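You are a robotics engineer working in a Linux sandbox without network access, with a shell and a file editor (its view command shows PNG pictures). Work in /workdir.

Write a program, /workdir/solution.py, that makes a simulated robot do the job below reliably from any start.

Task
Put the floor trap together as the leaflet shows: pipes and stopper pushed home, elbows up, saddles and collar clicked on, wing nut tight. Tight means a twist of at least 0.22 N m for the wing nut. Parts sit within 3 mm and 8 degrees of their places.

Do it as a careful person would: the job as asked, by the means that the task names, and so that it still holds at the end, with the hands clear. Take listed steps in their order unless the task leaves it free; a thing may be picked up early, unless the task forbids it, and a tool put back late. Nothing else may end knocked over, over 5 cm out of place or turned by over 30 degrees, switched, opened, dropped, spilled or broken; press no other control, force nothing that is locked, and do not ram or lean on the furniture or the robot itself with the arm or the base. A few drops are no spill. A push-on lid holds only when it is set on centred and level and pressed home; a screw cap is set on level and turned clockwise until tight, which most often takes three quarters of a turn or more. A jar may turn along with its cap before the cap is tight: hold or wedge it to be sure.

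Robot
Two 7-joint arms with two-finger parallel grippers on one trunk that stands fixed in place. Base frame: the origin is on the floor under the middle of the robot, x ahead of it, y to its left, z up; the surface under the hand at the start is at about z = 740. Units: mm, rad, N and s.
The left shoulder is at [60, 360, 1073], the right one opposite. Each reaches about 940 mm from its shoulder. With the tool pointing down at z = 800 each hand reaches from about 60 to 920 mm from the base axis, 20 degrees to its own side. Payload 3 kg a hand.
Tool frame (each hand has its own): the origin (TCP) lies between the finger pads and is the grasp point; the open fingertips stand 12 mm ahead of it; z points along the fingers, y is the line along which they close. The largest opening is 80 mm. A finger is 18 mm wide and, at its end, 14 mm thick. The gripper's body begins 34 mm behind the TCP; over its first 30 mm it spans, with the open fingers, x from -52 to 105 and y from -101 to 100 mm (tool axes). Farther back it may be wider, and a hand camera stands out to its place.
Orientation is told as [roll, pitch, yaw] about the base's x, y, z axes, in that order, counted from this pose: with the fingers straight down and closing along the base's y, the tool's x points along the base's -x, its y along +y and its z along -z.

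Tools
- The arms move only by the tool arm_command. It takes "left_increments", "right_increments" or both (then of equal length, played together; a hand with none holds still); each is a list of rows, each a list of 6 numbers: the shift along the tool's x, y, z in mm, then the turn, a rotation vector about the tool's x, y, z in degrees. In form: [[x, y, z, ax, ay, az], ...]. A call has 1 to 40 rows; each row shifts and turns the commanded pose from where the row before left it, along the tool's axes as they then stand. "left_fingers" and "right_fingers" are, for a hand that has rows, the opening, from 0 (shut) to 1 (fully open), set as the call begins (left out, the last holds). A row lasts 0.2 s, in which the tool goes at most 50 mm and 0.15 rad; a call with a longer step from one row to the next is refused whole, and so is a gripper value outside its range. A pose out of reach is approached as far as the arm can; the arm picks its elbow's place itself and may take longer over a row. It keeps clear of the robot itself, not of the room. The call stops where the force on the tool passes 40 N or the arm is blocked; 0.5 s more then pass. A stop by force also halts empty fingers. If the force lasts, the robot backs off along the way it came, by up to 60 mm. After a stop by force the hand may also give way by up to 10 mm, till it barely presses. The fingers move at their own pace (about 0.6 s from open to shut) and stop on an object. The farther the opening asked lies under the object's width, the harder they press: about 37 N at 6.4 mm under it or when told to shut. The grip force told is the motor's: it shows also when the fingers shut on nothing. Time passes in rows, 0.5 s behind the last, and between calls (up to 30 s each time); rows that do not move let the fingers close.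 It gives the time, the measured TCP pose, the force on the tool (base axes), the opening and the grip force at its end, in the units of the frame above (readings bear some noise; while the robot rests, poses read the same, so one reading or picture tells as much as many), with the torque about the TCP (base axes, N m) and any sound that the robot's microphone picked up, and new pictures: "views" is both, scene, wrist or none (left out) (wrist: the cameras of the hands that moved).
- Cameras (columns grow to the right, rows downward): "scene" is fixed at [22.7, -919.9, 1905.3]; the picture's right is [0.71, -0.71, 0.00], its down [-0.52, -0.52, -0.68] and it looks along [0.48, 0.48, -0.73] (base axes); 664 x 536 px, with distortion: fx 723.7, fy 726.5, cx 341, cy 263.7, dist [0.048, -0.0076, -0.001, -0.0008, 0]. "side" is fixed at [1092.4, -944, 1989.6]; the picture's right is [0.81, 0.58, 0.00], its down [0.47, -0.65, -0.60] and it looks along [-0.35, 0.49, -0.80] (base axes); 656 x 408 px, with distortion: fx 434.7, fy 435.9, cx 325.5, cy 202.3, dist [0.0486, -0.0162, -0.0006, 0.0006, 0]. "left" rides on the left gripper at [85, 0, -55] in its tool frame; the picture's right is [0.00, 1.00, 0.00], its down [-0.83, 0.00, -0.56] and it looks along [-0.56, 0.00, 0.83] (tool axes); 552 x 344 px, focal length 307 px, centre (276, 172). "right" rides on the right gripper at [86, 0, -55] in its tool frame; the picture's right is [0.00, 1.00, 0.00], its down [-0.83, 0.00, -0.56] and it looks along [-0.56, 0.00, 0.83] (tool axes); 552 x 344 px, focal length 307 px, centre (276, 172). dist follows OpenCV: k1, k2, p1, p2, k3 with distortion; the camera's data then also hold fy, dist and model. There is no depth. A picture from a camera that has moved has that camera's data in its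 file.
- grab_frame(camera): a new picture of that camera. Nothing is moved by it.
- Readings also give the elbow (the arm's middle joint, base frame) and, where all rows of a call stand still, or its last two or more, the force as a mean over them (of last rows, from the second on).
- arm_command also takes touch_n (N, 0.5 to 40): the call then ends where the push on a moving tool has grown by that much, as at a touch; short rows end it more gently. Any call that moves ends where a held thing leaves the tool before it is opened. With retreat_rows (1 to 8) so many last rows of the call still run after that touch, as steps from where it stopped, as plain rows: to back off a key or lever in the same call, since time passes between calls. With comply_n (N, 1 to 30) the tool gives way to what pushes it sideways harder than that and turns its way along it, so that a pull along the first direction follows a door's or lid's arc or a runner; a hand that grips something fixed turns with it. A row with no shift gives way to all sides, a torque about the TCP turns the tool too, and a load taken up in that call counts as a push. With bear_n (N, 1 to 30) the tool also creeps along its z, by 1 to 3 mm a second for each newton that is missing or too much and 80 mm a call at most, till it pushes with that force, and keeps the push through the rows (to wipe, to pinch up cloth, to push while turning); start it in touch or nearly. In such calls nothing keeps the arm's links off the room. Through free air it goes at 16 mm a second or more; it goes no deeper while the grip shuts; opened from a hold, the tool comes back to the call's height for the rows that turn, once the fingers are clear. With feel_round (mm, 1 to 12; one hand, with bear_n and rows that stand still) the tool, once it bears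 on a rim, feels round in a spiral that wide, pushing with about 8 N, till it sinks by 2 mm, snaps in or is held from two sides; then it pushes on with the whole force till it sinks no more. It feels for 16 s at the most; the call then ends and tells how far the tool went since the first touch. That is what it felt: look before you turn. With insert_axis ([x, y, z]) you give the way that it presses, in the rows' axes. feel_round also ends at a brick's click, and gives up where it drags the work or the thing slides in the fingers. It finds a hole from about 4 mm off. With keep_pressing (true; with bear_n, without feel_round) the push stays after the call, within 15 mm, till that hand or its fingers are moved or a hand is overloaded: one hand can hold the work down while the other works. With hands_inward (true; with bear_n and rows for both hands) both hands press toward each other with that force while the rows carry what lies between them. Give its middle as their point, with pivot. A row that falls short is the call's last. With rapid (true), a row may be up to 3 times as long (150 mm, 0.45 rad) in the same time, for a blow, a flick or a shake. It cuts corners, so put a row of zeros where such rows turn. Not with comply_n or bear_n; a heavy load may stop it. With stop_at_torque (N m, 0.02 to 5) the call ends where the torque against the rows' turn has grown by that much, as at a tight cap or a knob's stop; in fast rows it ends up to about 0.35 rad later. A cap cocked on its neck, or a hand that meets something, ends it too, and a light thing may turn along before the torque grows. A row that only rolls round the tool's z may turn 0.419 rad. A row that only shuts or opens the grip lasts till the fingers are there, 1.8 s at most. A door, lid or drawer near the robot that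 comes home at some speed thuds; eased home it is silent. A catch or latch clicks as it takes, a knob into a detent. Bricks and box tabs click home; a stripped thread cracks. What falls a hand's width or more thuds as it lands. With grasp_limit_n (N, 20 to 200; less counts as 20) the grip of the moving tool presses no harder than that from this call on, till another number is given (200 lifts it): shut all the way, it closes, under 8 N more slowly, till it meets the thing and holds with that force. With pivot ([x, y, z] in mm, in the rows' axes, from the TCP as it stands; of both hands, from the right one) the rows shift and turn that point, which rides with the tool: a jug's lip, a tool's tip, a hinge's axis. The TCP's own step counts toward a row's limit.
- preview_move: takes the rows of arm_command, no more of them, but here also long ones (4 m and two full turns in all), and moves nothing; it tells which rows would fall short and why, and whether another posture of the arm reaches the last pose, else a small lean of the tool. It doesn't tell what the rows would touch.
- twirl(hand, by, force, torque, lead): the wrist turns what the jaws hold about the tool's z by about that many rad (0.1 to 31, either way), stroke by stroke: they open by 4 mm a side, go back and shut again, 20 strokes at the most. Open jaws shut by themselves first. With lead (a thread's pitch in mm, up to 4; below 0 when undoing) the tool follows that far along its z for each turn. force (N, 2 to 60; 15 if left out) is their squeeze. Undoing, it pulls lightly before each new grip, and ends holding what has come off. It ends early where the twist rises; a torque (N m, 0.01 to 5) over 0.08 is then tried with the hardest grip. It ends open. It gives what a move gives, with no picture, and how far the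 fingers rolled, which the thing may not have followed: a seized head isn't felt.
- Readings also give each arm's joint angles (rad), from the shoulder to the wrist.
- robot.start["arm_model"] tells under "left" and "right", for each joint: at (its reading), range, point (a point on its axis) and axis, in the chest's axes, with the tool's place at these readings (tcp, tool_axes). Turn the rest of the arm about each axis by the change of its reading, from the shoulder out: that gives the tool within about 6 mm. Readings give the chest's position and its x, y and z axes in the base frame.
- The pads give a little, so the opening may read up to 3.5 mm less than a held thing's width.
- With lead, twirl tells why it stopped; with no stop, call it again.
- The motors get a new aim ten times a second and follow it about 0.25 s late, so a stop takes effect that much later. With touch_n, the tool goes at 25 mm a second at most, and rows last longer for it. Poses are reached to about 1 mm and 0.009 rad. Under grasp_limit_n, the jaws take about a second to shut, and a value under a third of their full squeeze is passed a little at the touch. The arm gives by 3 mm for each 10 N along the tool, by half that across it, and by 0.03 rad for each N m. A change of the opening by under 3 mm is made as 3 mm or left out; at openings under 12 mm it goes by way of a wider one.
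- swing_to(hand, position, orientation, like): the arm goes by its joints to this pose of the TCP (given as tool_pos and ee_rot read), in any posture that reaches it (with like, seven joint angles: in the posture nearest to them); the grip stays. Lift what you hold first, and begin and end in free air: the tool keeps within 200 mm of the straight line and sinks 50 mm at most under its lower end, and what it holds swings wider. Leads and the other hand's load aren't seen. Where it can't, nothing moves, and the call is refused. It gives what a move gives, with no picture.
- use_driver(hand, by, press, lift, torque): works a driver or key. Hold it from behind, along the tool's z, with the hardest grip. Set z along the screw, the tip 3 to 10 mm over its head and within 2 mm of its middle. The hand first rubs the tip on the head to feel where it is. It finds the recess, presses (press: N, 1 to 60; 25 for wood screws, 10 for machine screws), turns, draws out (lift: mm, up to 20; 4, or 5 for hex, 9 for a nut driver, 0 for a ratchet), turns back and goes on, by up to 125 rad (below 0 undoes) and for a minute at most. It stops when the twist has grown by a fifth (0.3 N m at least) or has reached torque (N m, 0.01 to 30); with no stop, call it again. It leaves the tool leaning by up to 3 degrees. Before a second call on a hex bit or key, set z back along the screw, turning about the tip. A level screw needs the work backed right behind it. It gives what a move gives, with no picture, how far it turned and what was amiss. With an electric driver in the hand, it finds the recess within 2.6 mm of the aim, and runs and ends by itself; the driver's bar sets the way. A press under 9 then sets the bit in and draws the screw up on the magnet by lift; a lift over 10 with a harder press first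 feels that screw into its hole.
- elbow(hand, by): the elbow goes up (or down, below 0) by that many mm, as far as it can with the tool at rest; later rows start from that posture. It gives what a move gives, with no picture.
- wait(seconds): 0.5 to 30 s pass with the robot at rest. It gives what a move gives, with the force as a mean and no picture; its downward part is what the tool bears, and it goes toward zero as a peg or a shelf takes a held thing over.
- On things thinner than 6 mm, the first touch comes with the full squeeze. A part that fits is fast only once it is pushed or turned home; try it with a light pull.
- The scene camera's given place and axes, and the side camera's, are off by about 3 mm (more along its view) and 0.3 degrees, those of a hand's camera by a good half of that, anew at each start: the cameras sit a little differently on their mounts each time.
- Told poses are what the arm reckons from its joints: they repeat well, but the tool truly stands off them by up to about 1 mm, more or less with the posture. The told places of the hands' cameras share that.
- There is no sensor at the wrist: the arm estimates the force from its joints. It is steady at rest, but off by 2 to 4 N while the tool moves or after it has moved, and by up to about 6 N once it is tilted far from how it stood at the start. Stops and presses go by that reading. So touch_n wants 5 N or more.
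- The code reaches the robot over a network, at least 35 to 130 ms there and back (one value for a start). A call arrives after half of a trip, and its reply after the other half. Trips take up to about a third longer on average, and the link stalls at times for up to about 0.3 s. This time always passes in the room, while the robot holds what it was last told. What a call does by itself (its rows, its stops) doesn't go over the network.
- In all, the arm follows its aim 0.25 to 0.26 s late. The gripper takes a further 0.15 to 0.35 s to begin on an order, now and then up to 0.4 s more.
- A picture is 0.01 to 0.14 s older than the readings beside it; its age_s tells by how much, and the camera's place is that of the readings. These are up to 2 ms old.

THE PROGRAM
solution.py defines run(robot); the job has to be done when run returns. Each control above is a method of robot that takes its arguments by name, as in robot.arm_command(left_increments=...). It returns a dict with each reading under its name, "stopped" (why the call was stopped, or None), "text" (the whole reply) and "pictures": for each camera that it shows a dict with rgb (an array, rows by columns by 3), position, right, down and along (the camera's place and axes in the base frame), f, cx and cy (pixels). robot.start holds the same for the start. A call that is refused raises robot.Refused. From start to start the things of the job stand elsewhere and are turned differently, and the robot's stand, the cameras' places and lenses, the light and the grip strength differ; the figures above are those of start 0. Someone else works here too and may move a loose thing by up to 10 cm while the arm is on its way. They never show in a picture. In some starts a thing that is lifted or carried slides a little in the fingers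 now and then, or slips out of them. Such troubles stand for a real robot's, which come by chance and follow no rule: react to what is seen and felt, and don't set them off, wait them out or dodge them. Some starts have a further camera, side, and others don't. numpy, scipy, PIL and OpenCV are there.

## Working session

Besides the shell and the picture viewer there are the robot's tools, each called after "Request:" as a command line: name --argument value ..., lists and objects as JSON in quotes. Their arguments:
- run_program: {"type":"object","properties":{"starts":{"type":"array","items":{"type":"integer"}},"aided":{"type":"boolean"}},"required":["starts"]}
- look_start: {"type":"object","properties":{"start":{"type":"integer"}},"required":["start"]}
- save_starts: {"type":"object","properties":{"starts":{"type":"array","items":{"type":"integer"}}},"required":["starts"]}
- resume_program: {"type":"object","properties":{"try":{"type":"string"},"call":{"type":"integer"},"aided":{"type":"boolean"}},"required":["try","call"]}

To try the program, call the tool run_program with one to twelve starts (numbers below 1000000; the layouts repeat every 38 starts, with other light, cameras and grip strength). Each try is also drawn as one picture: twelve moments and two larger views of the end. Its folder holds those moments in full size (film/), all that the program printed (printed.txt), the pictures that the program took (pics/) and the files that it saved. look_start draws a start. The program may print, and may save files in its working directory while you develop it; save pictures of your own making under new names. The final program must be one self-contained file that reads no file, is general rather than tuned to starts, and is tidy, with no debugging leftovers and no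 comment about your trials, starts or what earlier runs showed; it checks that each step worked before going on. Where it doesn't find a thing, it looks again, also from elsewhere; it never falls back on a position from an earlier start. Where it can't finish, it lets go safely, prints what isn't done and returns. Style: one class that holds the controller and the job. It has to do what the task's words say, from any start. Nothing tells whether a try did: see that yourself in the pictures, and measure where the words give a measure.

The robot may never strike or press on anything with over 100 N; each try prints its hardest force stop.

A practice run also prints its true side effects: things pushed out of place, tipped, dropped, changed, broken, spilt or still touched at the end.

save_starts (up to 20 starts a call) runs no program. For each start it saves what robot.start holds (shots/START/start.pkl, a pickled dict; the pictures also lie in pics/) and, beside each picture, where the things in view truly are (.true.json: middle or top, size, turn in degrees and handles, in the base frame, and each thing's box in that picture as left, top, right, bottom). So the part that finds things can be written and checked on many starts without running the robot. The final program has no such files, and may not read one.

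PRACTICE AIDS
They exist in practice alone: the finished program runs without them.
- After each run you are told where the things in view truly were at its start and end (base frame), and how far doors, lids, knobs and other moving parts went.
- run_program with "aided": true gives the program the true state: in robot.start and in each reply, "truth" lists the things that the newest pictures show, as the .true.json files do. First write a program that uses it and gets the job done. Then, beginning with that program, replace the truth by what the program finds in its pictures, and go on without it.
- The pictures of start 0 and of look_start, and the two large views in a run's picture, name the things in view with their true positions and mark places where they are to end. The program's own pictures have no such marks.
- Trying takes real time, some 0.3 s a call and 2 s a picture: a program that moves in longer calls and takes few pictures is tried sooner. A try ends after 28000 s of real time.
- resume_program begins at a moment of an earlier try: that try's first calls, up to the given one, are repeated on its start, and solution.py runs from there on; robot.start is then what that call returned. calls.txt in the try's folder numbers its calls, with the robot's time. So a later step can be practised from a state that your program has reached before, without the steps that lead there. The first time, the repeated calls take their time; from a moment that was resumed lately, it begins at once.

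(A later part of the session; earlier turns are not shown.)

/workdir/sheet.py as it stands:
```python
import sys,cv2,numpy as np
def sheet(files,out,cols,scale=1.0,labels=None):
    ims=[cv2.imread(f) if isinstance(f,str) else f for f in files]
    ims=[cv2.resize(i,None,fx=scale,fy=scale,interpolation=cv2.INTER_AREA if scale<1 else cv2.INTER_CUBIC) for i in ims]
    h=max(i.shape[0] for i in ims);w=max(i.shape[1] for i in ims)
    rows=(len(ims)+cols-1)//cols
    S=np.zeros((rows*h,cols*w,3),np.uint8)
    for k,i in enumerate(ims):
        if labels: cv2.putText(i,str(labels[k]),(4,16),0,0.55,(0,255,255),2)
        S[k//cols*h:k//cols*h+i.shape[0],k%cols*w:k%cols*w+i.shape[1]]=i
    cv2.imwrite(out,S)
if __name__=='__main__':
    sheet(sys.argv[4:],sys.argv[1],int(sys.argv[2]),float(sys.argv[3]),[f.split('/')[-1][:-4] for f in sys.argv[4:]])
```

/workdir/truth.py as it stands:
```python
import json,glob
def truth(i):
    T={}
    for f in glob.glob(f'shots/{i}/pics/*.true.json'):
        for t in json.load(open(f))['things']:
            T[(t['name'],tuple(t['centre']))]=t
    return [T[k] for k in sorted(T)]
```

```bash
cd /workdir; cat src/p7_job.py
```

```text
# ---------------------------------------------------------------- the controller and the job

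HOVER = 100.0  # how far over a grip the hand looks at the part
FOUND = 0.45  # the least score of a thing that counts as seen
SURVEY = [(540, 420, 1080, 0, 18), (720, 480, 1070, 0, 15), (720, 500, 1060, -90, 10), (690, 250, 1060, 75, 10),
          (720, 130, 1070, 0, 15), (540, 120, 1080, 0, 18)]  # x, y, z, yaw and pitch of the left hand; the right mirrors it


class Setback(Exception):
    """A move went wrong in a way that a new look and another try may mend."""


class FloorTrap:
    """Finds the trap and its parts with the hands' cameras and puts them together in the leaflet's order."""

    def __init__(self, robot):
        self.robot, self.readings = robot, dict(robot.start)
        self.arms = [Record(hand=hand, side=side, chain=arm_chain(robot.start, hand), bias=np.eye(4), pads=np.eye(4),
                            mount=np.zeros(6), wood=None, held=None, grip=None, width=0.0, parked=False)
                     for hand, side in (("right", -1), ("left", 1))]
        self.chains = [arm.chain for arm in self.arms]
        for arm in self.arms:
            arm.aim = self.told(arm)
        self.trap, self.goals = None, leaflet_steps()
        self.fixed, self.things = [box(420, 1100, -700, 700, 0, TABLE + 200)], []
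        self.ground = relief(self.fixed)

    # ------------------------------------------------------------ readings and plain moves

    def reading(self, arm, name):
        return np.array(self.readings[f"{arm.hand}_{name}"])

    def told(self, arm):
        pose = shift(*self.reading(arm, "tool_pos"))
        pose[:3, :3] = Rotation.from_euler("xyz", self.reading(arm, "ee_rot")).as_matrix()
        return pose @ DOWN

    def tool(self, arm):
        """Where the fingers truly are."""
        return arm.bias @ self.told(arm) @ arm.pads

    def aimed(self, arm):
        """Where the fingers are told to be."""
        return arm.bias @ arm.aim @ arm.pads

    def heard(self):
        return any(line.startswith("heard") and ("snap" in line or "click" in line) for line in self.readings["text"].split("\n"))

    def command(self, arm, name, **arguments):
        """Makes one call; tells whether it ran to its end."""
        self.readings.update(getattr(self.robot, name)(**arguments))
        arm.parked = False
        whole = not self.readings["stopped"] and "out of reach" not in self.readings["text"]
        if not whole:
            arm.aim = self.told(arm)
        if arm.held and self.reading(arm, "gripper_width") < max(2.0, 0.5 * arm.width):
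            thing, arm.held = arm.held, None
            thing.pose, thing.lost = self.tool(arm) @ inverse(arm.grip), True
            raise Setback(f"the {thing.name} slipped out of the fingers")
        return whole

    def move(self, arm, *poses, pace=40.0, spin=8.0, **options):
        """Leads the fingers straight from pose to pose, by so many mm and degrees a row; tells whether they got there."""
        rows = []
        for pose in poses:
            start = arm.aim
            whole = difference(start, inverse(arm.bias) @ pose @ inverse(arm.pads))
            count = int(np.ceil(max(norm(whole[:3]) / pace, norm(whole[3:]) / spin, 1)))
            for share in np.arange(1, count + 1) / count:
                row = difference(arm.aim, start @ nudge(share * whole))
                rows.append([*row[:3].round(1).tolist(), *row[3:].round(2).tolist()])
                arm.aim = arm.aim @ nudge(rows[-1])
        return all(self.command(arm, "arm_command", **{f"{arm.hand}_increments": rows[k:k + 40]}, **options)
                   for k in range(0, len(rows), 40))

    def glide(self, arm, *poses, **options):
        """A move that nothing should be in the way of."""
        if not self.move(arm, *poses, **options):
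            raise Setback(f"the {arm.hand} hand did not get through")

    def fingers(self, arm, opening):
        rows = {f"{arm.hand}_increments": [[0.0] * 6] * 4, f"{arm.hand}_fingers": float(opening) / 80}
        self.command(arm, "arm_command", **rows)

    def lift(self, arm, height):
        self.glide(arm, shift(z=height) @ self.aimed(arm), pace=20)

    def release(self, arm, opening):
        """Takes the strain off the part and lets go of it."""
        thing, arm.held = arm.held, None
        thing.pose = self.tool(arm) @ inverse(arm.grip)
        self.move(arm, self.tool(arm))
        self.fingers(arm, opening)

    def travel(self, arm, target):
        """Takes the hand up, over all that is known along a way that its joints can follow, and down to a pose."""
        for other in self.arms:
            if other is not arm and not other.parked and self.trap is not None:
                self.park(other)
        arm.aim = self.told(arm)
        start, shares = self.tool(arm), np.linspace(0, 1, 18)
        posture = postures(arm.chain, [target])[0][0]
        joints = np.linspace(self.reading(arm, "joint angles"), posture, len(shares))
        tools = forward(arm.chain, joints)[0]
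        misses = np.linspace(difference(tools[0], start), difference(tools[-1], target), len(shares))
        tools = tools @ np.array([nudge(miss) for miss in misses])
        points = hand_points(tools, np.full(len(tools), self.reading(arm, "gripper_width")))[0]
        if arm.held:
            points = np.concatenate([points, [apply(tool @ inverse(arm.grip), arm.held.kind.points) for tool in tools]], 1)
        room = np.min([headroom(self.ground, points, 3).min(1) - 8, points[..., 2].min(1) - TABLE - 60,
                       headroom(self.ground, *arm_points(arm.chain, joints)).min(1) - 10], 0)
        needed = np.pad(np.maximum(tools[:, 2, 3] - room, np.interp(shares, (0, 1), (start[2, 3], target[2, 3]))), 1, "edge")
        tools[:, 2, 3] = np.minimum(np.maximum.accumulate(needed)[2:], np.maximum.accumulate(needed[::-1])[:1:-1])
        self.glide(arm, *tools)
        self.straighten(arm)
        self.glide(arm, target, pace=25)

    def straighten(self, arm):
        """Brings the elbow to where the planner takes it to be."""
        joints, reached = postures(arm.chain, [arm.aim])
        if reached[0] and np.abs(joints[0] - self.reading(arm, "joint angles")).max() > 0.2:
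            angles = Rotation.from_matrix((arm.aim @ DOWN)[:3, :3]).as_euler("xyz")
            try:
                self.command(arm, "swing_to", hand=arm.hand, position=arm.aim[:3, 3].tolist(), orientation=angles.tolist(),
                             like=joints[0].tolist())
            except self.robot.Refused:
                pass

    def park(self, arm):
        others, self.arms = self.arms, [arm]
        try:
            self.travel(arm, shift(380, 500 * arm.side, 1090) @ DOWN)
        finally:
            self.arms = others
        arm.parked = True

    # ------------------------------------------------------------ looking

    def look(self, arm):
        picture = self.robot.grab_frame(camera=arm.hand)["pictures"][arm.hand]
        view = make_view(picture, self.tool(arm), self.reading(arm, "gripper_width"))
        view.pose, view.wood = arm.bias @ view.told @ nudge(arm.mount), arm.wood
        return view

    def looks(self, arm, tools):
        """Pictures from those of these poses that the hand gets to."""
        views = []
        for tool, reached in zip(tools, postures(arm.chain, tools)[1]):
            try:
                if reached:
                    self.travel(arm, tool)
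                    views.append(self.look(arm))
            except Setback:
                continue
        return views

    def overview(self, arm, offset=0.0):
        return self.looks(arm, [shift(x + offset, arm.side * (y + offset), z) @ turn(Z, arm.side * yaw + offset) @ turn(Y, pitch) @ DOWN
                                for x, y, z, yaw, pitch in SURVEY])

    def circle(self, arm, point, away, yaws):
        """Pictures of a point from several sides, each with the hand as upright as its reach allows."""
        outward = unit(np.cross(point - arm.chain.points[0], Z))
        tools = []
        for yaw in yaws:
            tries = np.array([shift(*point) @ turn(outward, lean) @ turn(Z, arm.side * yaw) @ DOWN @ CAMERA @ shift(z=-away)
                              @ inverse(CAMERA) @ shift(*-CAMERA[:3, 3] * 0) for lean in (0, 15, 30, 45)])
            tries = np.array([shift(*(point - apply(tool @ CAMERA, away * Z))) @ tool for tool in tries])
            costs = tool_costs(arm.chain, tries, self.ground + 25, np.full(len(tries), 80.0))
            tools += [tool for tool, cost in zip(tries, costs) if np.isfinite(cost)][:1]
        return self.looks(arm, tools) if tools else []

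    def solids(self, *without):
        return [s for t in self.things if not t.lost and all(t is not w for w in without) for s in placed(t.kind.solids, t.pose)]

    def scenery(self, *without):
        """What may hide a part: the trap without its board, and the other things."""
        return placed(KINDS["trap"].solids[1:], self.trap) + self.solids(*without)

    def map_without(self, *things):
        self.ground = relief(self.fixed + self.solids(*things))
        return self.ground

    def find_trap(self):
        """Finds the trap and, by looking at it from all round, how each camera and each hand truly sits."""
        for arm in self.arms:
            self.park(arm)
        views = {arm.hand: [] for arm in self.arms}
        for offset in (0, 30, -30):
            for arm in self.arms:
                views[arm.hand] += self.overview(arm, offset)
                self.park(arm)
                arm.wood = wood_tones(views[arm.hand])
                for view in views[arm.hand]:
                    view.wood = arm.wood
            found = search(KINDS["trap"], sum(views.values(), []), [], np.zeros(CELLS, int), np.ones(CELLS, bool), 1)
            if found and found[0].score > 0.22:
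                break
        else:
            raise Setback("the trap is nowhere to be seen")
        rough = found[0].pose
        self.ground = relief([box(-200, 200, -600, 600, 0, 80, rough), box(-60, 60, -60, 60, 0, 170, rough),
                              box(200, 470, -330, 380, 0, 255, rough @ shift(90))])
        for arm in self.arms:
            views[arm.hand] += self.circle(arm, apply(rough, 50 * Z), 290, (70, 20, -35, -90, -135, -180))
            arm.mount, seen = calibrate(views[arm.hand], rough)
            self.park(arm)
            arm.pads = pad_offset(views[arm.hand])
            self.trap = shift(z=TABLE + BOARD - seen[2, 3]) @ seen if self.trap is None else self.trap
            arm.bias = self.trap @ inverse(seen)
            for view in views[arm.hand]:
                view.pose, view.fingers = arm.bias @ view.pose, placed(view.fingers, arm.bias)
        self.fixed = placed(KINDS["trap"].solids, self.trap)
        for goal in self.goals:
            goal.seats, goal.way = self.trap @ goal.seats, self.trap[:3, :3] @ goal.way
        return sum(views.values(), [])

    def find_lost(self, views, allowed=True):
        """Searches these views for each thing whose place is not known."""
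        floor = round(BOARD / LAYER) * (inset(KINDS["trap"].solids[0], self.trap, SPOTS) > 0)
        allowed = allowed & (inset(BENCH, self.trap, SPOTS) > 0)
        for kind in KINDS.values():
            lost = [thing for thing in self.things if thing.kind is kind and thing.lost]
            if lost:
                for thing, found in zip(lost, search(kind, views, self.scenery(), floor, allowed, len(lost))):
                    if found.score > FOUND:
                        thing.pose, thing.lost = found.pose, False

    def take_stock(self):
        views = self.find_trap()
        self.things = [Record(name=name, kind=kind, pose=None, lost=True, loose=bool(kind.pinches), judged=None)
                       for name, kind in KINDS.items() if name != "trap" for _ in range(kind.count)]
        self.find_lost(views)
        for thing in self.things:
            if not thing.lost and np.allclose(thing.pose[2], (shift(z=TABLE) @ thing.kind.rests[0])[2]):
                self.fixed += placed(thing.kind.holder, thing.pose @ inverse(thing.kind.rests[0]))
        if self.things[0].lost:
            self.fixed.append(box(290, 470, -330, 380, 0, 255, self.trap))

    def find_again(self):
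        """Looks for what is lost: first around where it was, then all over the bench."""
        for thing in self.things:
            if thing.loose and thing.lost and thing.pose is not None:
                self.map_without()
                point = middle_of(thing.kind, thing.pose) * (1, 1, 0) + (0, 0, TABLE)
                arm = self.arms[int(point[1] > 0)]
                self.fingers(arm, 80)
                self.find_lost(self.circle(arm, point, 330, (60, -20, -100, -170)), norm(SPOTS - point) < 220)
        for offset in (30, -30):
            if any(thing.loose and thing.lost for thing in self.things):
                self.map_without()
                self.find_lost([view for arm in self.arms for view in self.overview(arm, offset)])

    # ------------------------------------------------------------ handling

    def take(self, thing, leg):
        """Looks at a part from over its grip, twice on the way down, and takes it."""
        arm, grips, planned = self.arms[leg.arm], grips_of(thing.kind), thing.pose
        grip, others = grips.tool[leg.grip], self.scenery(thing)
        self.map_without()
        self.fingers(arm, grips.opening[leg.grip])
        self.travel(arm, shift(z=HOVER) @ thing.pose @ grip)
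        for height in (40, 0):
            view = self.look(arm)
            found = settle(thing.kind, thing.pose, [view], others, 2.5)
            if height:
                found = max(found, refine(thing.kind, thing.pose, [view], others), key=lambda fit: fit.score + 0.1 * (fit is found))
            if found.score < FOUND:
                thing.lost = True
                raise Setback(f"the {thing.name} is not where it was")
            thing.pose = found.pose
            change = difference(planned @ grip, thing.pose @ grip)
            if norm(change[:3]) > 8 or norm(change[3:]) > 10:
                raise Setback(f"the {thing.name} lies otherwise than was thought")
            aside = shift(z=self.aimed(arm)[2, 3] - (thing.pose @ grip)[2, 3]) @ thing.pose @ grip
            self.glide(arm, aside, shift(z=height) @ thing.pose @ grip, pace=5, touch_n=12)
        self.fingers(arm, 0)
        width = self.reading(arm, "gripper_width")
        if not -4.5 < width - grips.width[leg.grip] < 2.5:
            self.fingers(arm, grips.opening[leg.grip])
            raise Setback(f"the fingers missed the {thing.name}")
        arm.held, arm.grip, arm.width, arm.opening = thing, grip, width, grips.opening[leg.grip]
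        self.map_without(thing)
        self.lift(arm, 25)

    def see_held(self, arm, view):
        """Finds out how the part sits in the fingers."""
        kind, tool = arm.held.kind, self.tool(arm)
        fits = [fit(kind.solids, tool @ inverse(arm.grip), tool @ shift(z=PAD), leeway, [view])
                for leeway in ([1.5, 0.4, 1.5, 0.5, 2, 1], [6, 0.5, 6, 1.5, 12, 4])]
        found = fits[int(fits[1].quality > fits[0].quality + 0.08)]
        if found.quality > 0.3:
            arm.grip = inverse(found.pose) @ tool

    def see_seat(self, arm, view, seat):
        """The shift of the trap around a seat, as this view shows it."""
        solids = placed(KINDS["trap"].solids, self.trap) + self.solids(*(thing for thing in self.things if thing.loose))
        near = [solid for solid in solids if distance([solid], seat[None, :3, 3])[0] < 90]
        held = placed(arm.held.kind.solids, self.tool(arm) @ inverse(arm.grip))
        found = fit(near, np.eye(4), seat, [0.8, 0.8, 0.5, 0, 0, 0], [view], held + solids)
        return found.pose if found.quality > 0.3 and found.seen > 60 else np.eye(4)

    def set_down(self, arm, pose):
        thing = arm.held
        self.travel(arm, shift(z=40) @ pose @ arm.grip)
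        self.see_held(arm, self.look(arm))
        self.glide(arm, shift(z=40) @ pose @ arm.grip, shift(z=8) @ pose @ arm.grip, pace=5, touch_n=12)
        self.move(arm, shift(z=-3) @ pose @ arm.grip, pace=1, touch_n=5)
        self.release(arm, arm.opening)
        thing.pose = pose
        self.lift(arm, 60)

    def line_up(self, arm, goal, seat):
        """Brings a part before its seat, and returns the seat as it shows from there."""
        back, seen = shift(*-goal.way * (goal.depth + 8)), seat
        self.travel(arm, shift(z=60) @ back @ seat @ arm.grip)
        for _ in range(2):
            view = self.look(arm)
            self.see_held(arm, view)
            seen = self.see_seat(arm, view, seen) @ seat
            entry = back @ seen @ arm.grip
            self.glide(arm, shift(z=max(0, self.aimed(arm)[2, 3] - entry[2, 3])) @ entry, entry, pace=5, touch_n=12)
        return seen

    def ahead(self, arm, goal, seat):
        """How far the held part still is from its seat."""
        return ((seat @ arm.grip)[:3, 3] - self.tool(arm)[:3, 3]) @ goal.way

    def enter(self, arm, goal, seat):
        """Slides a part in till it is nearly home; where it meets the rim, tries again a little to each side."""
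        across = unit(np.cross(goal.way, goal.way[[1, 2, 0]]))
        offsets = [0 * across] + [radius * apply(turn(goal.way, a), across) for radius in (1.5, 3) for a in range(0, 360, 60)]
        short = 0.0 if goal.finish == "slide" else 2.5
        for offset in offsets:
            home = shift(*offset) @ seat @ arm.grip
            self.move(arm, shift(*-goal.way * (self.ahead(arm, goal, seat) + 3 * offset.any())) @ home)
            self.move(arm, shift(*-goal.way * short) @ home, pace=2, touch_n=7)
            if self.ahead(arm, goal, seat) < short + 2.5:
                return
        self.move(arm, shift(*-goal.way * (goal.depth + 8)) @ seat @ arm.grip, pace=4)
        raise Setback(f"the {goal.name} does not go in")

    def push(self, arm, way, most):
        """Pushes, a little harder each time, till something snaps or the force is reached; tells whether it snapped."""
        idle = self.reading(arm, "wrist_force") @ way
        for _ in range(24):
            whole = self.move(arm, shift(*1.5 * way) @ self.aimed(arm))
            if self.heard():
                return True
            if not whole or min(idle, 2) - self.reading(arm, "wrist_force") @ way > most:
                break
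        return False

    def screw(self, arm):
        """Turns the nut down in half turns, with a new grip for each, till it is tight."""
        thing, grip = arm.held, arm.grip
        sense = np.sign(arm.chain.axes[6] @ arm.chain.tool[:3, 2])
        stroke = 90 + sense * np.degrees(arm.chain.limits[6].mean() - self.reading(arm, "joint angles")[6])

        def roll(degrees, sink=0.0, **options):
            nut, shares = self.aimed(arm) @ inverse(grip), np.linspace(0, 1, 2 + int(abs(degrees) / 20))[1:]
            return self.move(arm, *(shift(*nut[:3, 3]) @ turn(Z, -share * degrees) @ shift(*-nut[:3, 3] - share * sink * Z)
                                    @ nut @ grip for share in shares), spin=20, **options)

        for _ in range(30):
            if stroke > 10 and not roll(stroke, 0.65 * stroke / 180, stop_at_torque=0.35):
                for _ in range(24):
                    roll(4)
                    self.command(arm, "wait", seconds=0.5)
                    if self.reading(arm, "wrist_torque")[2] > 0.6:
                        return True
            arm.held, stroke = None, 180
            self.fingers(arm, 58)
            roll(-stroke)
            self.fingers(arm, 0)
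            arm.held = thing
        return False

    def press(self, thing):
        """Presses the collar on with the tips of the open fingers, near its middle; tells whether it clicked."""
        tools = np.array([thing.pose @ turn(Z, a) @ shift(13, 0, 38 + 12) @ DOWN @ turn(Z, b) for a in range(0, 360, 30) for b in (0, 180)])
        costs = [tool_costs(chain, shift(z=3) @ tools, self.map_without(), np.full(len(tools), 80.0)) for chain in self.chains]
        index, best = np.unravel_index(np.argmin(costs), np.shape(costs))
        arm = self.arms[index]
        self.fingers(arm, 80)
        self.travel(arm, shift(z=15) @ tools[best])
        self.move(arm, tools[best], pace=2, touch_n=7)
        clicked = self.heard() or self.push(arm, -Z, 34)
        self.lift(arm, 60)
        return clicked

    def fit_in(self, arm, goal, seat):
        """Brings the held part home and lets go of it; tells whether it is fast there."""
        thing = arm.held
        seen = self.line_up(arm, goal, seat)
        self.enter(arm, goal, seen)
        fast = self.heard() or goal.finish == "slide" or self.push(arm, goal.way, 37 if goal.finish == "snap" else 6)
        if goal.finish == "screw":
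            fast = self.screw(arm)
        self.release(arm, 58 if goal.finish == "screw" else arm.opening)
        thing.pose, thing.loose = shift(z={"slide": -21, "screw": -8}.get(goal.finish, 0)) @ seat, False
        self.lift(arm, 70)
        self.verify(arm, thing)
        return fast or goal.finish == "rest" or goal.finish == "press" and self.press(thing)

    def verify(self, arm, thing):
        found = fit(thing.kind.solids, thing.pose, thing.pose, [2, 2, 2, 2, 2, 2], [self.look(arm)], self.scenery(thing))
        return found

    # ------------------------------------------------------------ the job

    def next_leg(self, thing, goal, ground):
        """The next leg of a part's way: home, if that is easy, or else to a stop from where it is."""
        takes, seats = taking_costs(self.chains, thing.kind, thing.pose, ground), seating_costs(self.chains, goal, ground)
        leg = best_leg(takes, seats, goal.seats, True)
        if leg.cost > 7 and np.isfinite(takes).any() and len(stops := free_stops(thing.kind, self.trap, ground)):
            leg = min(leg, detour(self.chains, thing.kind, takes, seats.min(1), stops, ground), key=lambda way: way.cost)
        return leg

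    def to_come(self, *stretches):
        """The solids of the parts not yet fitted, at these shares of the last stretch to their seats."""
        return [solid for goal in self.goals for share in stretches
                for solid in placed(goal.kind.solids, shift(*-goal.way * share * (goal.depth + 8)) @ goal.seats[0])]

    def loose(self, point, name=None):
        """The parts that lie about, of one kind or of any, the nearest to a point first."""
        things = [thing for thing in self.things if thing.loose and not thing.lost and name in (None, thing.name)]
        return sorted(things, key=lambda thing: norm(middle_of(thing.kind, thing.pose)[:2] - point[:2]))

    def aside(self, thing, *without):
        """The leg to a stop where a part is in no one's way and can still be taken when the rest is built."""
        takes = taking_costs(self.chains, thing.kind, thing.pose, self.map_without(thing, *without))
        later = relief(self.fixed + self.solids(thing) + self.to_come(0, 1))
        stops = [stop for stop in free_stops(thing.kind, self.trap, later) if norm(stop[:2, 3] - thing.pose[:2, 3]) > 80]
        if not stops or not np.isfinite(takes).any():
            return Record(cost=np.inf)
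        goal = next(goal for goal in self.goals if goal.kind is thing.kind)
        return detour(self.chains, thing.kind, takes, seating_costs(self.chains, goal, self.ground).min(1), np.array(stops), later)

    def homeward(self, thing, goal, *without):
        """The next leg of a part's way: home, if that is easy, or else to a stop from where it is."""
        ground = self.map_without(thing, *without)
        takes, seats = taking_costs(self.chains, thing.kind, thing.pose, ground), seating_costs(self.chains, goal, ground)
        leg = best_leg(takes, seats, goal.seats, True)
        if leg.cost > 7 and np.isfinite(takes).any() and len(stops := free_stops(thing.kind, self.trap, ground)):
            leg = min(leg, detour(self.chains, thing.kind, takes, seats.min(1), stops, ground), key=lambda way: way.cost)
        return leg

    def in_the_way(self):
        """A part that a pipe would run into, or that would be hard to take once the trap is built, if there is one."""
        built = self.fixed + self.solids(*self.loose(self.trap[:3, 3]))
        for thing in self.loose(self.trap[:3, 3]):
            gap = distance(self.to_come(0, 1), apply(thing.pose, thing.kind.points)).min()
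            if thing.kind is not self.goals[0].kind and thing.judged is not thing.pose and gap < 150:
                last = max(k for k, goal in enumerate(self.goals) if goal.kind is thing.kind)
                before = [s for goal in self.goals[:last] for s in placed(goal.kind.solids, goal.seats[0])]
                now, then = (taking_costs(self.chains, thing.kind, thing.pose, relief(built + more)).min() for more in ([], before))
                if gap < 8 or then > max(now + 2, 5):
                    return thing
                thing.judged = thing.pose
        return None

    def unblock(self, thing, planner):
        """The part to move next and its leg: this part, or a neighbour that keeps the hand from it."""
        leg = planner(thing)
        if leg.cost > 25:
            for other in self.loose(middle_of(thing.kind, thing.pose))[1:4]:
                if planner(thing, other).cost < min(leg.cost - 15, 99) and np.isfinite((away := self.aside(other)).cost):
                    return other, away
        return thing, leg

    def choose(self, goal):
        """The part to move next, and its leg."""
        while thing := self.in_the_way():
            chosen, leg = self.unblock(thing, self.aside)
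            if np.isfinite(leg.cost):
                return chosen, leg
            thing.judged = thing.pose
        options = []
        for thing in self.loose(goal.seats[0, :3, 3], goal.name):
            options.append((thing, self.homeward(thing, goal)))
            if options[-1][1].cost < 25:
                return options[-1]
        if not options:
            raise Setback(f"no {goal.name} is to be seen")
        thing, leg = self.unblock(min(options, key=lambda option: option[1].cost)[0], lambda part, *more: self.homeward(part, goal, *more))
        if not np.isfinite(leg.cost):
            raise Setback(f"no grip leads the {goal.name} to its place")
        return thing, leg

    def advance(self, goal):
        """Carries out one leg towards a goal; tells whether the goal is reached."""
        self.find_again()
        thing, leg = self.choose(goal)
        self.take(thing, leg)
        if not leg.last:
            self.set_down(self.arms[leg.arm], leg.end)
            return False
        if not self.fit_in(self.arms[leg.arm], goal, leg.end):
            print(f"The {goal.name} may not be fast.")
        return True

    def recover(self):
        """Sets down what is held, where it was taken, and raises the hands."""
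        for arm in self.arms:
            try:
                if arm.held:
                    self.set_down(arm, arm.held.pose)
                elif not arm.parked:
                    self.lift(arm, 60)
            except Setback as setback:
                print(f"While backing off, {setback}.")

    def assemble(self):
        self.take_stock()
        while self.goals:
            for _ in range(14):
                try:
                    if self.advance(self.goals[0]):
                        break
                except Setback as setback:
                    print(f"Trying again: {setback}.")
                    self.recover()
            else:
                break
            self.goals.pop(0)
        self.map_without()
        for arm in self.arms:
            if not arm.parked:
                self.park(arm)
        print("Not done: " + ", ".join(goal.name for goal in self.goals) if self.goals else "The floor trap is put together.")


def run(robot):
    FloorTrap(robot).assemble()
```

```bash
cd /workdir; cat lab.py t9.py t10.py; cat tmp/o1 tmp/o2 | cut -c1-400 | head -80
```

```text
import glob,pickle,time,sys
for _f in sorted(glob.glob('/workdir/src/p[1-7]*.py')): exec(compile(open(_f).read(),_f,'exec'))
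from sheet import sheet
np.set_printoptions(precision=2,suppress=True,linewidth=200)
NAMES={'test bung':'bung','siphon baffle':'baffle','sealing lid':'lid','inlet branch':'branch','pipe saddle':'saddle','blanking stopper':'stopper','outlet pipe':'outlet','riser collar':'collar','wing nut':'nut','leaflet':'leaflet'}
STARTS=[0,1,10,12,17,21,24,28]
def survey(s):
    st,shots,things=pickle.load(open(f'/workdir/runs/014_start{s}/survey.pkl','rb'));V=[]
    for h,tag,tool,q,pic in shots:
        v=make_view(pic,tool,80);v.hand=h;v.tag=tag;v.q=np.array(q);v.tool=tool;V.append(v)
    return st,V,things
def true_poses(t):
    """candidate model poses for a truth record"""
    n=NAMES[t['name']];k=KINDS[n];c=np.array(t['centre']);y=t['yaw']
    def at(yaw,r,off):
        R=turn(Z,yaw)@r;o=c-R[:3,:3]@np.array(off,float);return shift(o[0],o[1],TABLE)@R
    if n=='branch': return [at(y-90,k.rests[0],(-37,0,13.5))]
    if n in('outlet','stopper'): return [at(y-90,k.rests[0],(0,0,0))]
    if n=='baffle': return [at(a,k.rests[0],(0,0,43)) for a in(0,180)]
    if n=='leaflet': return [at(y+90,k.rests[0],(0,0,148))]
    if n=='saddle': return [at(y+a,k.rests[int(c[2]>760)],(0,0,29)) for a in(0,180,90,-90)]
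    return [at(y,k.rests[0],(0,0,0))]
def true_trap(things):
    b=[t for t in things if t['name']=='siphon baffle'][0];return shift(b['centre'][0]-87,b['centre'][1]+275,752)
def draw(v,models,scale=2,others=()):
    im=cv2.resize(np.clip(v.rgb-12,0,255).astype(np.uint8)[...,::-1],None,fx=scale,fy=scale,interpolation=cv2.INTER_CUBIC)
    for m in models:
        e=visible_edges(v,m,others)
        for p,w in zip(e.pixels,e.weights): cv2.circle(im,tuple(((p+.5)*scale*16-8).astype(int)),12,(0,255,0) if w>.5 else (255,128,0),-1,cv2.LINE_AA,4)
    return im
def calibrated(s):
    st,V,things=survey(s);cal=pickle.load(open('/workdir/tmp/cal.pkl','rb'))
    for v in V:v.pose=v.told@nudge(cal[s,v.hand][0])
    return st,V,things,{h:cal[s,h][1] for h in('left','right')}
from lab import *
from truth import truth
st=pickle.load(open('shots/0/start.pkl','rb'))
class Mock(FloorTrap):
    def take_stock(self):
        T=truth(self.s);self.trap=true_trap(T);self.fixed=placed(KINDS['trap'].solids,self.trap);self.line=''
        self.things=[Record(name=NAMES[t['name']],kind=KINDS[NAMES[t['name']]],pose=true_poses(t)[0],judged=None,lost=False,loose=t['name']!='leaflet') for t in T]
        if not any(t.name=='leaflet' for t in self.things): self.things.append(Record(name='leaflet',kind=KINDS['leaflet'],pose=shift(*(self.trap[:2,3]+[240,30]),740)@KINDS['leaflet'].rests[0],lost=False,loose=False))
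        for t in self.things:self.fixed+=placed(t.kind.holder,t.pose@inverse(t.kind.rests[0]))
        for g in self.goals:g.seats,g.way=self.trap@g.seats,self.trap[:3,:3]@g.way
        self.goals=[g for i,g in enumerate(self.goals) if sum(t.kind is g.kind for t in self.things)>sum(h.kind is g.kind for h in self.goals[:i])]
        self.line='%2d (%d,%d) n%d'%(self.s,*self.trap[:2,3],len(self.things));self.legs=0
    def take(self,thing,leg):
        g=grips_of(thing.kind).tool[leg.grip];self.legs+=1
        self.line+=' %s%s:%s%.0f(%d>%d)'%('' if thing.kind is self.goals[0].kind else '*',thing.name[:3],'rl'[leg.arm],leg.cost,leaning(thing.pose@g),leaning(leg.end@g));self.arms[leg.arm].held=thing
    def set_down(self,arm,pose):arm.held.pose=pose;arm.held=None
    def fit_in(self,arm,goal,seat):t=arm.held;t.pose=shift(z=-21*(goal.name=='baffle'))@seat;t.loose=False;arm.held=None;return True
    def park(self,arm):pass
    def recover(self):raise SystemError
if __name__=='__main__':
  import io,contextlib
  for s in [int(a) for a in sys.argv[1:]] or range(38):
    m=Mock(Record(start=st));m.s=s;t0=time.time();o=io.StringIO()
    with contextlib.redirect_stdout(o):
        try:m.assemble()
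        except SystemError:pass
    print(m.line,'legs',m.legs,'t%.0f'%(time.time()-t0),'' if 'put together' in o.getvalue() else '!!! '+o.getvalue().strip(),flush=True)
from t9 import *
def diag(m,tag,kind,poses,ground):
    g=grips_of(kind);own=np.array([own_costs(kind,p) for p in poses]);r,c=np.nonzero(np.isfinite(own));tools=poses[r]@g.tool[c]
    pts,mm=hand_points(tools,g.opening[c],g.width[c]);hr=headroom(ground,pts,mm);hb=hr[:,mm==1].min(1);hf=hr[:,mm==0].min(1)
    line='%s grips %d own %d body %d fingers %d both %d'%(tag,len(g.tool),len(r),(hb>=0).sum(),(hf>=0).sum(),((hb>=0)&(hf>=0)).sum())
    k=(hb>=0)&(hf>=0)
    for h,ch in zip('rl',m.chains):
        q,ok=postures(ch,tools);a=headroom(ground,*arm_points(ch,q)).min(1);line+=' | %s ik %d +hand %d +arm %d'%(h,ok.sum(),(ok&k).sum(),(ok&k&(a>=0)).sum())
        if (ok&k).any() and not (ok&k&(a>=0)).any():line+=' best %.0f'%a[ok&k].max()
    print(line)
class M(Mock):
    def advance(self,goal):
        self.n=getattr(self,'n',0)+1 if getattr(self,'g',None) is goal else 0;self.g=goal
        if self.n>3:self.recover()
        return super().advance(goal)
    def recover(self):
        g=self.goals[0];th=self.loose(g.seats[0,:3,3],g.name)[0];ground=self.map_without(th)
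        print(self.line);print(g.name,(inverse(self.trap)@th.pose)[:3,3],'yaw %.0f'%heading(th.pose[:3,1]));diag(self,'  take',th.kind,th.pose[None],ground);diag(self,'  seat',th.kind,g.seats,ground);diag(self,'  entry',th.kind,shift(*-g.way*(g.depth+8))@g.seats,ground)
        im=np.clip((self.map_without()[0]-740)*2,0,255).astype(np.uint8)[100:420,100:750][::-1,::-1];ims.append(cv2.applyColorMap(im,cv2.COLORMAP_TURBO))
        raise SystemError
if __name__=='__main__':
  ims=[]
  for s in map(int,sys.argv[1:]):
    m=M(Record(start=st));m.s=s
    try:m.assemble()
    except SystemError:pass
  if ims:sheet(ims,'tmp/a.png',2,1.1,sys.argv[1:])
 0 (695,-80) n16 baf:r1(2>0) out:l7(1>2) out:r2(12>14) sto:l3(19>19) bra:l7(13>13) bra:r1(3>0) bra:l2(3>0) bra:l1(3>0) sad:r12(21>69) sad:r1(10>10) sad:r47(9>9) sad:l13(10>80) sad:l1(10>10) sad:r48(9>9) sad:l47(0>0) sad:l12(21>69) sad:l1(10>10) bun:r1(10>10) bun:l1(0>0) legs 19 t43 !!! Trying again: no grip leads the bung to its place.
 1 (644,70) n16 *bun:l6(0>0) *bra:l6(6>6) baf:r1(2>0) out:l1(1>0) sto:l3(19>19) bra:r1(3>0) bra:l2(3>0) bra:l1(3>0) sad:r14(10>80) sad:r12(21>69) sad:r1(10>10) sad:r5(0>0) sad:l1(10>10) sad:r12(21>69) sad:r1(10>10) bun:l1(10>10) bun:l1(0>0) bun:l1(10>10) col:r3(19>20) lid:r1(0>0) nut:l2(0>0) legs 21 t18 
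 2 (644,-80) n16 *sad:r50(18>18) baf:r1(2>0) out:l4(11>31) sto:l7(10>10) sto:l3(19>19) bra:l6(3>3) bra:r1(3>0) bra:l1(3>0) bra:l1(3>0) sad:r13(10>80) sad:r1(10>10) sad:l47(0>0) sad:l12(21>69) sad:l1(10>10) sad:r47(0>0) sad:l12(21>69) sad:l1(10>10) bun:r1(0>0) bun:r1(0>0) legs 19 t45 !!! Trying again: no grip leads the bung to its place.
 3 (644,-80) n16 baf:r1(2>0) out:l5(1>2) out:r1(2>0) sto:l3(19>19) bra:r5(12>10) bra:l2(3>0) bra:l1(3>0) sad:r12(21>69) sad:r1(10>10) sad:r12(21>69) sad:l1(10>10) sad:r49(11>10) sad:l12(21>69) sad:l1(10>10) bun:r1(0>0) bun:l1(0>0) legs 16 t23 !!! Trying again: no grip leads the bung to its place.
 4 (644,-80) n16 *sad:r49(1>1) baf:r1(2>0) out:l5(1>2) out:r1(2>0) sto:l7(0>0) sto:l3(19>19) bra:l6(3>3) bra:r1(3>0) bra:l2(3>0) bra:l1(3>0) sad:r1(10>10) sad:l12(21>69) sad:l1(10>10) sad:r12(21>69) sad:r1(10>10) bun:l4(30>30) bun:l1(0>0) legs 17 t16 !!! Trying again: no grip leads the bung to its place.
 5 (694,20) n16 baf:r1(2>0) out:l4(11>31) sto:l3(19>19) bra:l6(3>3) bra:r1(3>0) bra:l2(3>0) bra:l1(3>0) sad:r14(10>80) sad:r1(10>10) sad:r50(10>10) sad:l48(0>0) sad:l48(0>0) sad:l48(0>0) sad:l48(0>0) sad:l48(0>0) sad:l48(0>0) sad:l48(0>0) sad:l48(0>0) sad:l48(0>0) sad:l48(0>0) sad:l48(0>0) sad:l48(0>0) sad:l48(0>0) legs 23 t102 !!! Not done: saddle, saddle, bung, bung, bung, collar, lid, nut
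 6 (695,20) n16 baf:r1(2>0) out:l9(1>2) out:l4(12>31) sto:l3(19>19) bra:l6(3>3) bra:r1(3>0) bra:l2(3>0) bra:l1(3>0) sad:r12(21>69) sad:r1(10>10) sad:r49(0>0) sad:l12(21>69) sad:l1(10>10) sad:r49(10>10) sad:l49(10>10) sad:l49(10>10) sad:l49(10>10) sad:l49(10>10) sad:l49(10>10) sad:l49(10>10) sad:l49(10>10) sad:l49(10>10) sad:l49(10>10) sad:l49(10>10) sad:l49(10>10) sad:l49(10>10) sad:l49(10>10) leg
 7 (694,-80) n16 baf:r1(2>0) out:l6(1>2) out:r2(15>25) sto:l7(10>10) sto:l3(19>19) bra:l6(3>3) bra:r1(3>0) bra:l4(3>0) bra:l1(3>0) sad:r12(21>69) sad:r1(10>10) sad:r13(21>69) sad:l1(10>10) sad:r14(10>80) sad:r1(10>10) bun:r2(10>10) bun:l1(0>0) legs 17 t10 !!! Trying again: no grip leads the bung to its place.
 8 (644,-80) n16 *sad:r5(0>0) baf:r1(2>0) out:l4(11>31) sto:l3(19>19) bra:r5(12>10) bra:l4(3>0) bra:l1(3>0) sad:r1(10>10) sad:r12(21>69) sad:l1(10>10) sad:r1(10>10) bun:r1(0>0) bun:l1(0>0) legs 13 t7 !!! Trying again: no grip leads the bung to its place.
 9 (644,20) n16 *bun:l5(0>0) baf:r1(2>0) out:l5(1>2) out:l1(2>0) sto:l3(19>19) bra:l5(12>10) bra:l1(3>0) bra:l1(3>0) sad:r13(21>69) sad:r1(10>10) sad:r12(21>69) sad:l1(10>10) sad:r52(18>18) sad:r12(21>69) sad:r1(10>10) bun:r1(0>0) bun:l1(0>0) bun:l2(19>19) col:r3(19>20) lid:r1(0>0) nut:r0(0>0) legs 21 t23 
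10 (694,-30) n16 *sad:r7(10>10) baf:r1(2>0) out:l7(1>2) out:r3(19>26) sto:l3(19>19) bra:r5(33>30) bra:l2(3>0) bra:l1(3>0) sad:r12(21>69) sad:r1(10>10) sad:r13(21>69) sad:l1(10>10) sad:r1(10>10) bun:l6(19>19) bun:r1(0>0) bun:l1(0>0) bun:l2(19>19) col:r3(20>20) lid:r1(0>0) nut:r0(0>0) legs 20 t12 
11 (645,-80) n16 baf:r1(2>0) out:l4(11>31) sto:l3(19>19) bra:l6(3>3) bra:r1(3>0) bra:l2(3>0) bra:l1(3>0) sad:r12(21>69) sad:r1(10>10) sad:l12(21>69) sad:l1(10>10) sad:r12(21>69) sad:r1(10>10) bun:l6(19>19) bun:r1(0>0) bun:l1(0>0) bun:l1(0>0) col:r3(19>19) lid:r1(0>0) nut:r0(0>0) legs 20 t14 
12 (695,70) n16 baf:r1(2>0) out:l6(1>2) out:l2(12>14) sto:l3(19>19) bra:l6(3>3) bra:r1(3>0) bra:l2(3>0) bra:l1(3>0) sad:r12(21>69) sad:r12(21>69) sad:r1(10>10) sad:r5(0>0) sad:l1(10>10) sad:r49(0>0) sad:l12(21>69) sad:l1(10>10) bun:l1(10>10) bun:l1(0>0) bun:l4(30>30) col:r3(19>19) lid:r1(0>0) nut:r0(0>0) legs 22 t32 
13 (644,-80) n16 baf:r1(2>0) out:l7(17>16) out:r1(2>0) sto:l6(0>0) sto:l3(19>19) bra:l6(3>3) bra:r1(3>0) bra:l1(3>0) bra:l1(3>0) sad:r2(19>19) sad:r12(21>69) sad:l1(10>10) sad:r12(21>69) sad:r1(10>10) bun:l6(19>19) bun:r1(0>0) bun:r1(0>0) bun:l1(0>0) col:r3(20>19) lid:r1(0>0) nut:r0(0>0) legs 21 t15 
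14 (644,-80) n16 *bun:r6(0>0) baf:r1(2>0) out:l6(11>12) out:r1(2>0) sto:l3(20>19) bra:l6(3>3) bra:r1(3>0) bra:l2(3>0) bra:l1(3>0) sad:r12(21>69) sad:r13(21>69) sad:r1(10>10) sad:r2(19>19) sad:r12(21>69) sad:r1(10>10) bun:l5(0>0) bun:r1(0>0) bun:r1(0>0) bun:l1(0>0) col:r3(19>19) lid:r1(0>0) nut:r0(0>0) legs 22 t15 
15 (644,-30) n16 baf:r1(2>0) out:l3(11>14) sto:l3(19>19) bra:r5(12>10) bra:l2(3>0) bra:l1(3>0) sad:r13(10>80) sad:r1(10>10) sad:r12(21>69) sad:l1(10>10) sad:r48(9>9) sad:l12(21>69) sad:l1(10>10) bun:l3(19>19) bun:l1(0>0) bun:l1(0>0) col:r3(20>20) lid:r1(0>0) nut:r0(0>0) legs 19 t24 
16 (694,70) n16 *bun:l5(10>10) baf:r1(2>0) out:l7(1>2) out:l2(12>14) sto:l3(19>19) bra:l6(3>3) bra:r1(3>0) bra:l1(3>0) bra:l1(3>0) sad:r12(21>69) sad:r1(10>10) sad:r13(21>69) sad:l1(10>10) sad:r51(18>18) sad:l49(0>0) sad:l12(21>69) sad:l1(10>10) bun:r1(0>0) bun:l2(10>10) bun:l1(0>0) col:r4(30>30) lid:r1(0>0) nut:r0(0>0) legs 23 t38 
17 (644,-30) n16 *bun:l5(10>10) baf:r1(2>0) out:l6(1>2) out:r1(2>0) sto:l4(29>29) bra:l6(3>3) bra:r1(3>0) bra:l1(3>0) bra:l1(3>0) sad:r12(21>69) sad:r1(10>10) sad:r13(10>80) sad:l1(10>10) sad:r49(9>9) sad:l12(21>69) sad:l1(10>10) bun:r1(0>0) bun:l1(0>0) bun:l1(0>0) col:r3(20>20) lid:r1(0>0) nut:r0(0>0) legs 22 t26 
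18 (644,-80) n16 baf:r1(2>0) out:l7(18>17) out:r1(2>0) sto:l3(19>19) bra:r3(6>10) bra:l2(3>0) bra:l1(3>0) sad:r12(21>69) sad:r13(10>80) sad:r1(10>10) sad:r1(19>19) sad:r48(0>0) sad:l12(21>69) sad:r1(10>10) bun:l5(10>10) bun:r1(0>0) bun:l2(10>10) bun:l1(0>0) col:r3(20>20) lid:r1(0>0) nut:r0(0>0) legs 21 t29 
19 (644,-30) n16 *bun:l5(10>10) baf:r1(2>0) out:l2(11>14) sto:l3(19>19) bra:r3(6>10) bra:l2(3>0) bra:l1(3>0) sad:r12(21>69) sad:r1(10>10) sad:r49(0>0) sad:l12(21>69) sad:l1(10>10) sad:r49(0>0) sad:l12(21>69) sad:l1(10>10) bun:r1(0>0) bun:l1(0>0) bun:l1(0>0) col:r3(19>19) lid:r1(0>0) nut:r0(0>0) legs 21 t44 
20 (694,70) n16 *bun:l6(19>19) baf:r1(2>0) out:l2(11>14) sto:l3(19>19) bra:l6(3>3) bra:r1(3>0) bra:l1(3>0) bra:l1(3>0) sad:r12(21>69) sad:r12(21>69) sad:r1(10>10) sad:r5(0>0) sad:l1(10>10) legs 13 t11 !!! Trying again: no grip leads the saddle to its place.
21 (694,20) n16 *bun:l6(10>10) baf:r1(2>0) out:l8(11>12) out:l4(12>31) sto:l3(19>19) bra:l6(3>3) bra:r1(3>0) bra:l3(3>0) bra:l1(3>0) sad:r48(0>0) sad:r14(10>80) sad:r1(10>10) sad:r49(0>0) sad:l48(0>0) sad:l48(0>0) sad:l48(0>0) sad:l48(0>0) sad:l48(0>0) sad:l48(0>0) sad:l48(0>0) sad:l48(0>0) sad:l48(0>0) sad:l48(0>0) sad:l48(0>0) sad:l48(0>0) sad:l48(0>0) legs 26 t107 !!! Not done: saddle, saddle, 
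22 (694,20) n16 *sad:r52(21>21) baf:r1(2>0) out:l8(1>2) out:l4(12>31) sto:l4(19>19) bra:l7(13>13) bra:r1(3>0) bra:l2(3>0) bra:l1(3>0) sad:r14(10>80) sad:r1(10>10) sad:l13(10>80) sad:l1(10>10) sad:r12(21>69) sad:r1(10>10) bun:l3(19>19) bun:l1(0>0) bun:l3(19>19) col:r3(20>19) lid:r1(0>0) nut:r0(0>0) legs 21 t17 
23 (644,-80) n16 *sad:r48(10>10) baf:r1(2>0) out:l4(11>31) sto:l3(19>19) bra:l7(3>3) bra:r1(3>0) bra:l1(3>0) bra:l1(3>0) sad:r12(21>69) sad:l12(21>69) sad:l13(21>69) sad:r1(10>10) sad:l1(10>10) sad:r1(10>10) bun:l5(29>29) bun:r1(0>0) bun:l3(10>10) col:r3(20>20) lid:r1(0>0) nut:r0(0>0) legs 20 t19 
24 (644,-80) n16 baf:r1(2>0) out:l6(11>12) out:r1(2>0) sto:l3(19>19) bra:r5(3>0) bra:l4(23>19) bra:l1(3>0) sad:r12(21>69) sad:r1(10>10) sad:r13(21>69) sad:l1(10>10) sad:r47(1>0) sad:l12(21>69) sad:l1(10>10) bun:l4(30>30) bun:r1(0>0) legs 16 t26 !!! Trying again: no grip leads the bung to its place.
25 (645,20) n16 *bun:l5(10>10) baf:r1(2>0) out:l3(1>29) sto:l3(19>19) bra:l5(12>10) bra:l1(3>0) bra:l1(3>0) sad:r1(10>10) sad:r13(10>80) sad:l1(10>10) sad:r50(9>9) sad:r12(21>69) sad:r1(10>10) bun:r1(0>0) bun:l1(0>0) bun:l1(0>0) col:r3(19>19) lid:r1(0>0) nut:r0(0>0) legs 19 t23 
26 (644,20) n16 *bun:l5(0>0) baf:r1(2>0) out:l7(17>16) out:l1(2>0) sto:l3(19>19) bra:l7(12>10) bra:l1(3>0) bra:l1(3>0) sad:r13(10>80) sad:r14(10>80) sad:r1(10>10) sad:r9(0>0) sad:l5(29>29) sad:r51(0>0) sad:r12(21>69) sad:r1(10>10) bun:r1(0>0) bun:l1(0>0) bun:l1(0>0) col:r3(20>20) lid:r1(0>0) nut:l0(0>0) legs 22 t28 
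27 (644,20) n16 *sad:r5(0>0) baf:r1(2>0) out:l7(11>12) out:l1(2>0) sto:l7(0>0) sto:l3(19>19) bra:l5(12>10) bra:l2(3>0) bra:l1(3>0) sad:r1(10>10) sad:r12(21>69) sad:l1(10>10) sad:r48(0>0) sad:l13(10>80) sad:l1(10>10) bun:l1(10>10) bun:l2(10>10) bun:l1(0>0) col:r3(19>19) lid:r1(0>0) nut:r0(0>0) legs 21 t30 
28 (694,-130) n16 *bun:l7(29>29) baf:r1(2>0) out:l7(11>12) out:r2(15>14) sto:l4(29>29) bra:r6(33>30) bra:l1(3>0) bra:l1(3>0) sad:r12(21>69) sad:r13(21>69) sad:r1(10>10) sad:r2(19>19) legs 12 t7 !!! Trying again: no grip leads the saddle to its place.
29 (645,-80) n16 *sad:r48(0>0) *bra:l6(3>3) baf:r1(2>0) out:l4(11>31) sto:l3(19>19) bra:r1(3>0) bra:l2(3>0) bra:l1(3>0) sad:r13(21>69) sad:r12(21>69) sad:r1(10>10) sad:l12(21>69) sad:l1(10>10) sad:r1(10>10) bun:l5(10>10) bun:r1(0>0) legs 16 t16 !!! Trying again: no grip leads the bung to its place.
30 (695,-30) n16 baf:r1(2>0) out:l9(1>2) out:r4(19>26) sto:l8(19>19) sto:l3(19>19) bra:l6(3>3) bra:r1(3>0) bra:l2(3>0) bra:l1(3>0) sad:r12(21>69) sad:r1(10>10) sad:r48(9>9) sad:l12(21>69) sad:l1(10>10) legs 14 t16 !!! Trying again: no grip leads the saddle to its place.
31 (644,-80) n16 *bun:r5(0>0) baf:r1(2>0) out:l6(1>2) out:r1(2>0) sto:l3(20>19) bra:l6(3>3) bra:r1(3>0) bra:l2(6>10) bra:l1(3>0) sad:r1(10>10) sad:r1(20>19) sad:r48(0>0) sad:l13(10>80) sad:l1(10>10) bun:r1(0>0) bun:r1(0>0) legs 16 t21 !!! Trying again: no grip leads the bung to its place.
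32 (644,-80) n16 *bun:l8(29>29) baf:r1(2>0) out:l7(18>17) out:r1(2>0) sto:l8(10>10) sto:l3(19>19) bra:l6(3>3) bra:r1(3>0) bra:l2(3>0) bra:l1(3>0) sad:r13(10>80) sad:r1(10>10) sad:r13(21>69) sad:l1(10>10) sad:r50(0>0) sad:l12(21>69) sad:l1(10>10) bun:r1(0>0) bun:r1(0>0) bun:l9(50>50) col:r3(19>20) lid:r1(0>0) nut:r0(0>0) legs 23 t31 
33 (644,-80) n16 baf:r1(2>0) out:l6(1>2) out:r1(2>0) sto:l8(0>0) sto:l3(19>19) bra:l6(3>3) bra:r1(3>0) bra:l2(3>0) bra:l1(3>0) sad:r12(21>69) sad:r12(21>69) sad:r1(10>10) sad:r1(19>19) *lid:r5(0>0) sad:r12(21>69) sad:r1(10>10) bun:r3(10>10) bun:l1(10>10) bun:l1(0>0) col:r3(19>19) lid:r1(0>0) nut:l0(0>0) legs 22 t26 
34 (644,-30) n16 baf:r1(2>0) out:l5(1>2) out:r1(2>0) sto:l3(19>19) bra:l6(3>3) bra:r1(3>0) bra:l2(3>0) bra:l1(3>0) sad:r12(21>69) sad:r1(10>10) sad:r12(21>69) sad:l1(10>10) legs 12 t9 !!! Trying again: no grip leads the saddle to its place.
35 (644,70) n16 baf:r1(2>0) out:l6(8>7) out:l1(2>0) sto:l8(0>0) sto:l3(19>19) bra:l5(3>0) bra:l2(3>0) bra:l1(3>0) sad:r1(10>10) sad:r49(0>0) sad:r12(21>69) sad:l1(10>10) sad:r49(0>0) sad:r12(21>69) sad:r1(10>10) bun:l1(0>0) bun:l1(0>0) bun:l1(10>10) col:r3(19>20) lid:r1(0>0) nut:r0(0>0) legs 21 t36 
36 (644,-30) n16 baf:r1(2>0) out:l7(17>16) out:r1(2>0) sto:l3(20>19) bra:l6(3>3) bra:r1(3>0) bra:l3(13>10) bra:l1(3>0) sad:r13(10>80) sad:r12(21>69) sad:r1(10>10) sad:r14(10>80) sad:l1(10>10) sad:r1(10>10) bun:r1(0>0) bun:l1(0>0) legs 16 t10 !!! Trying again: no grip leads the bung to its place.
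37 (694,20) n16 *bun:l8(30>30) baf:r1(2>0) out:l4(11>31) sto:l3(19>19) bra:l6(3>3) bra:r1(3>0) bra:l1(3>0) bra:l1(3>0) sad:r1(10>10) sad:r55(30>30) sad:r13(21>69) sad:l1(10>10) legs 12 t12 !!! Trying again: no grip leads the saddle to its place.
```

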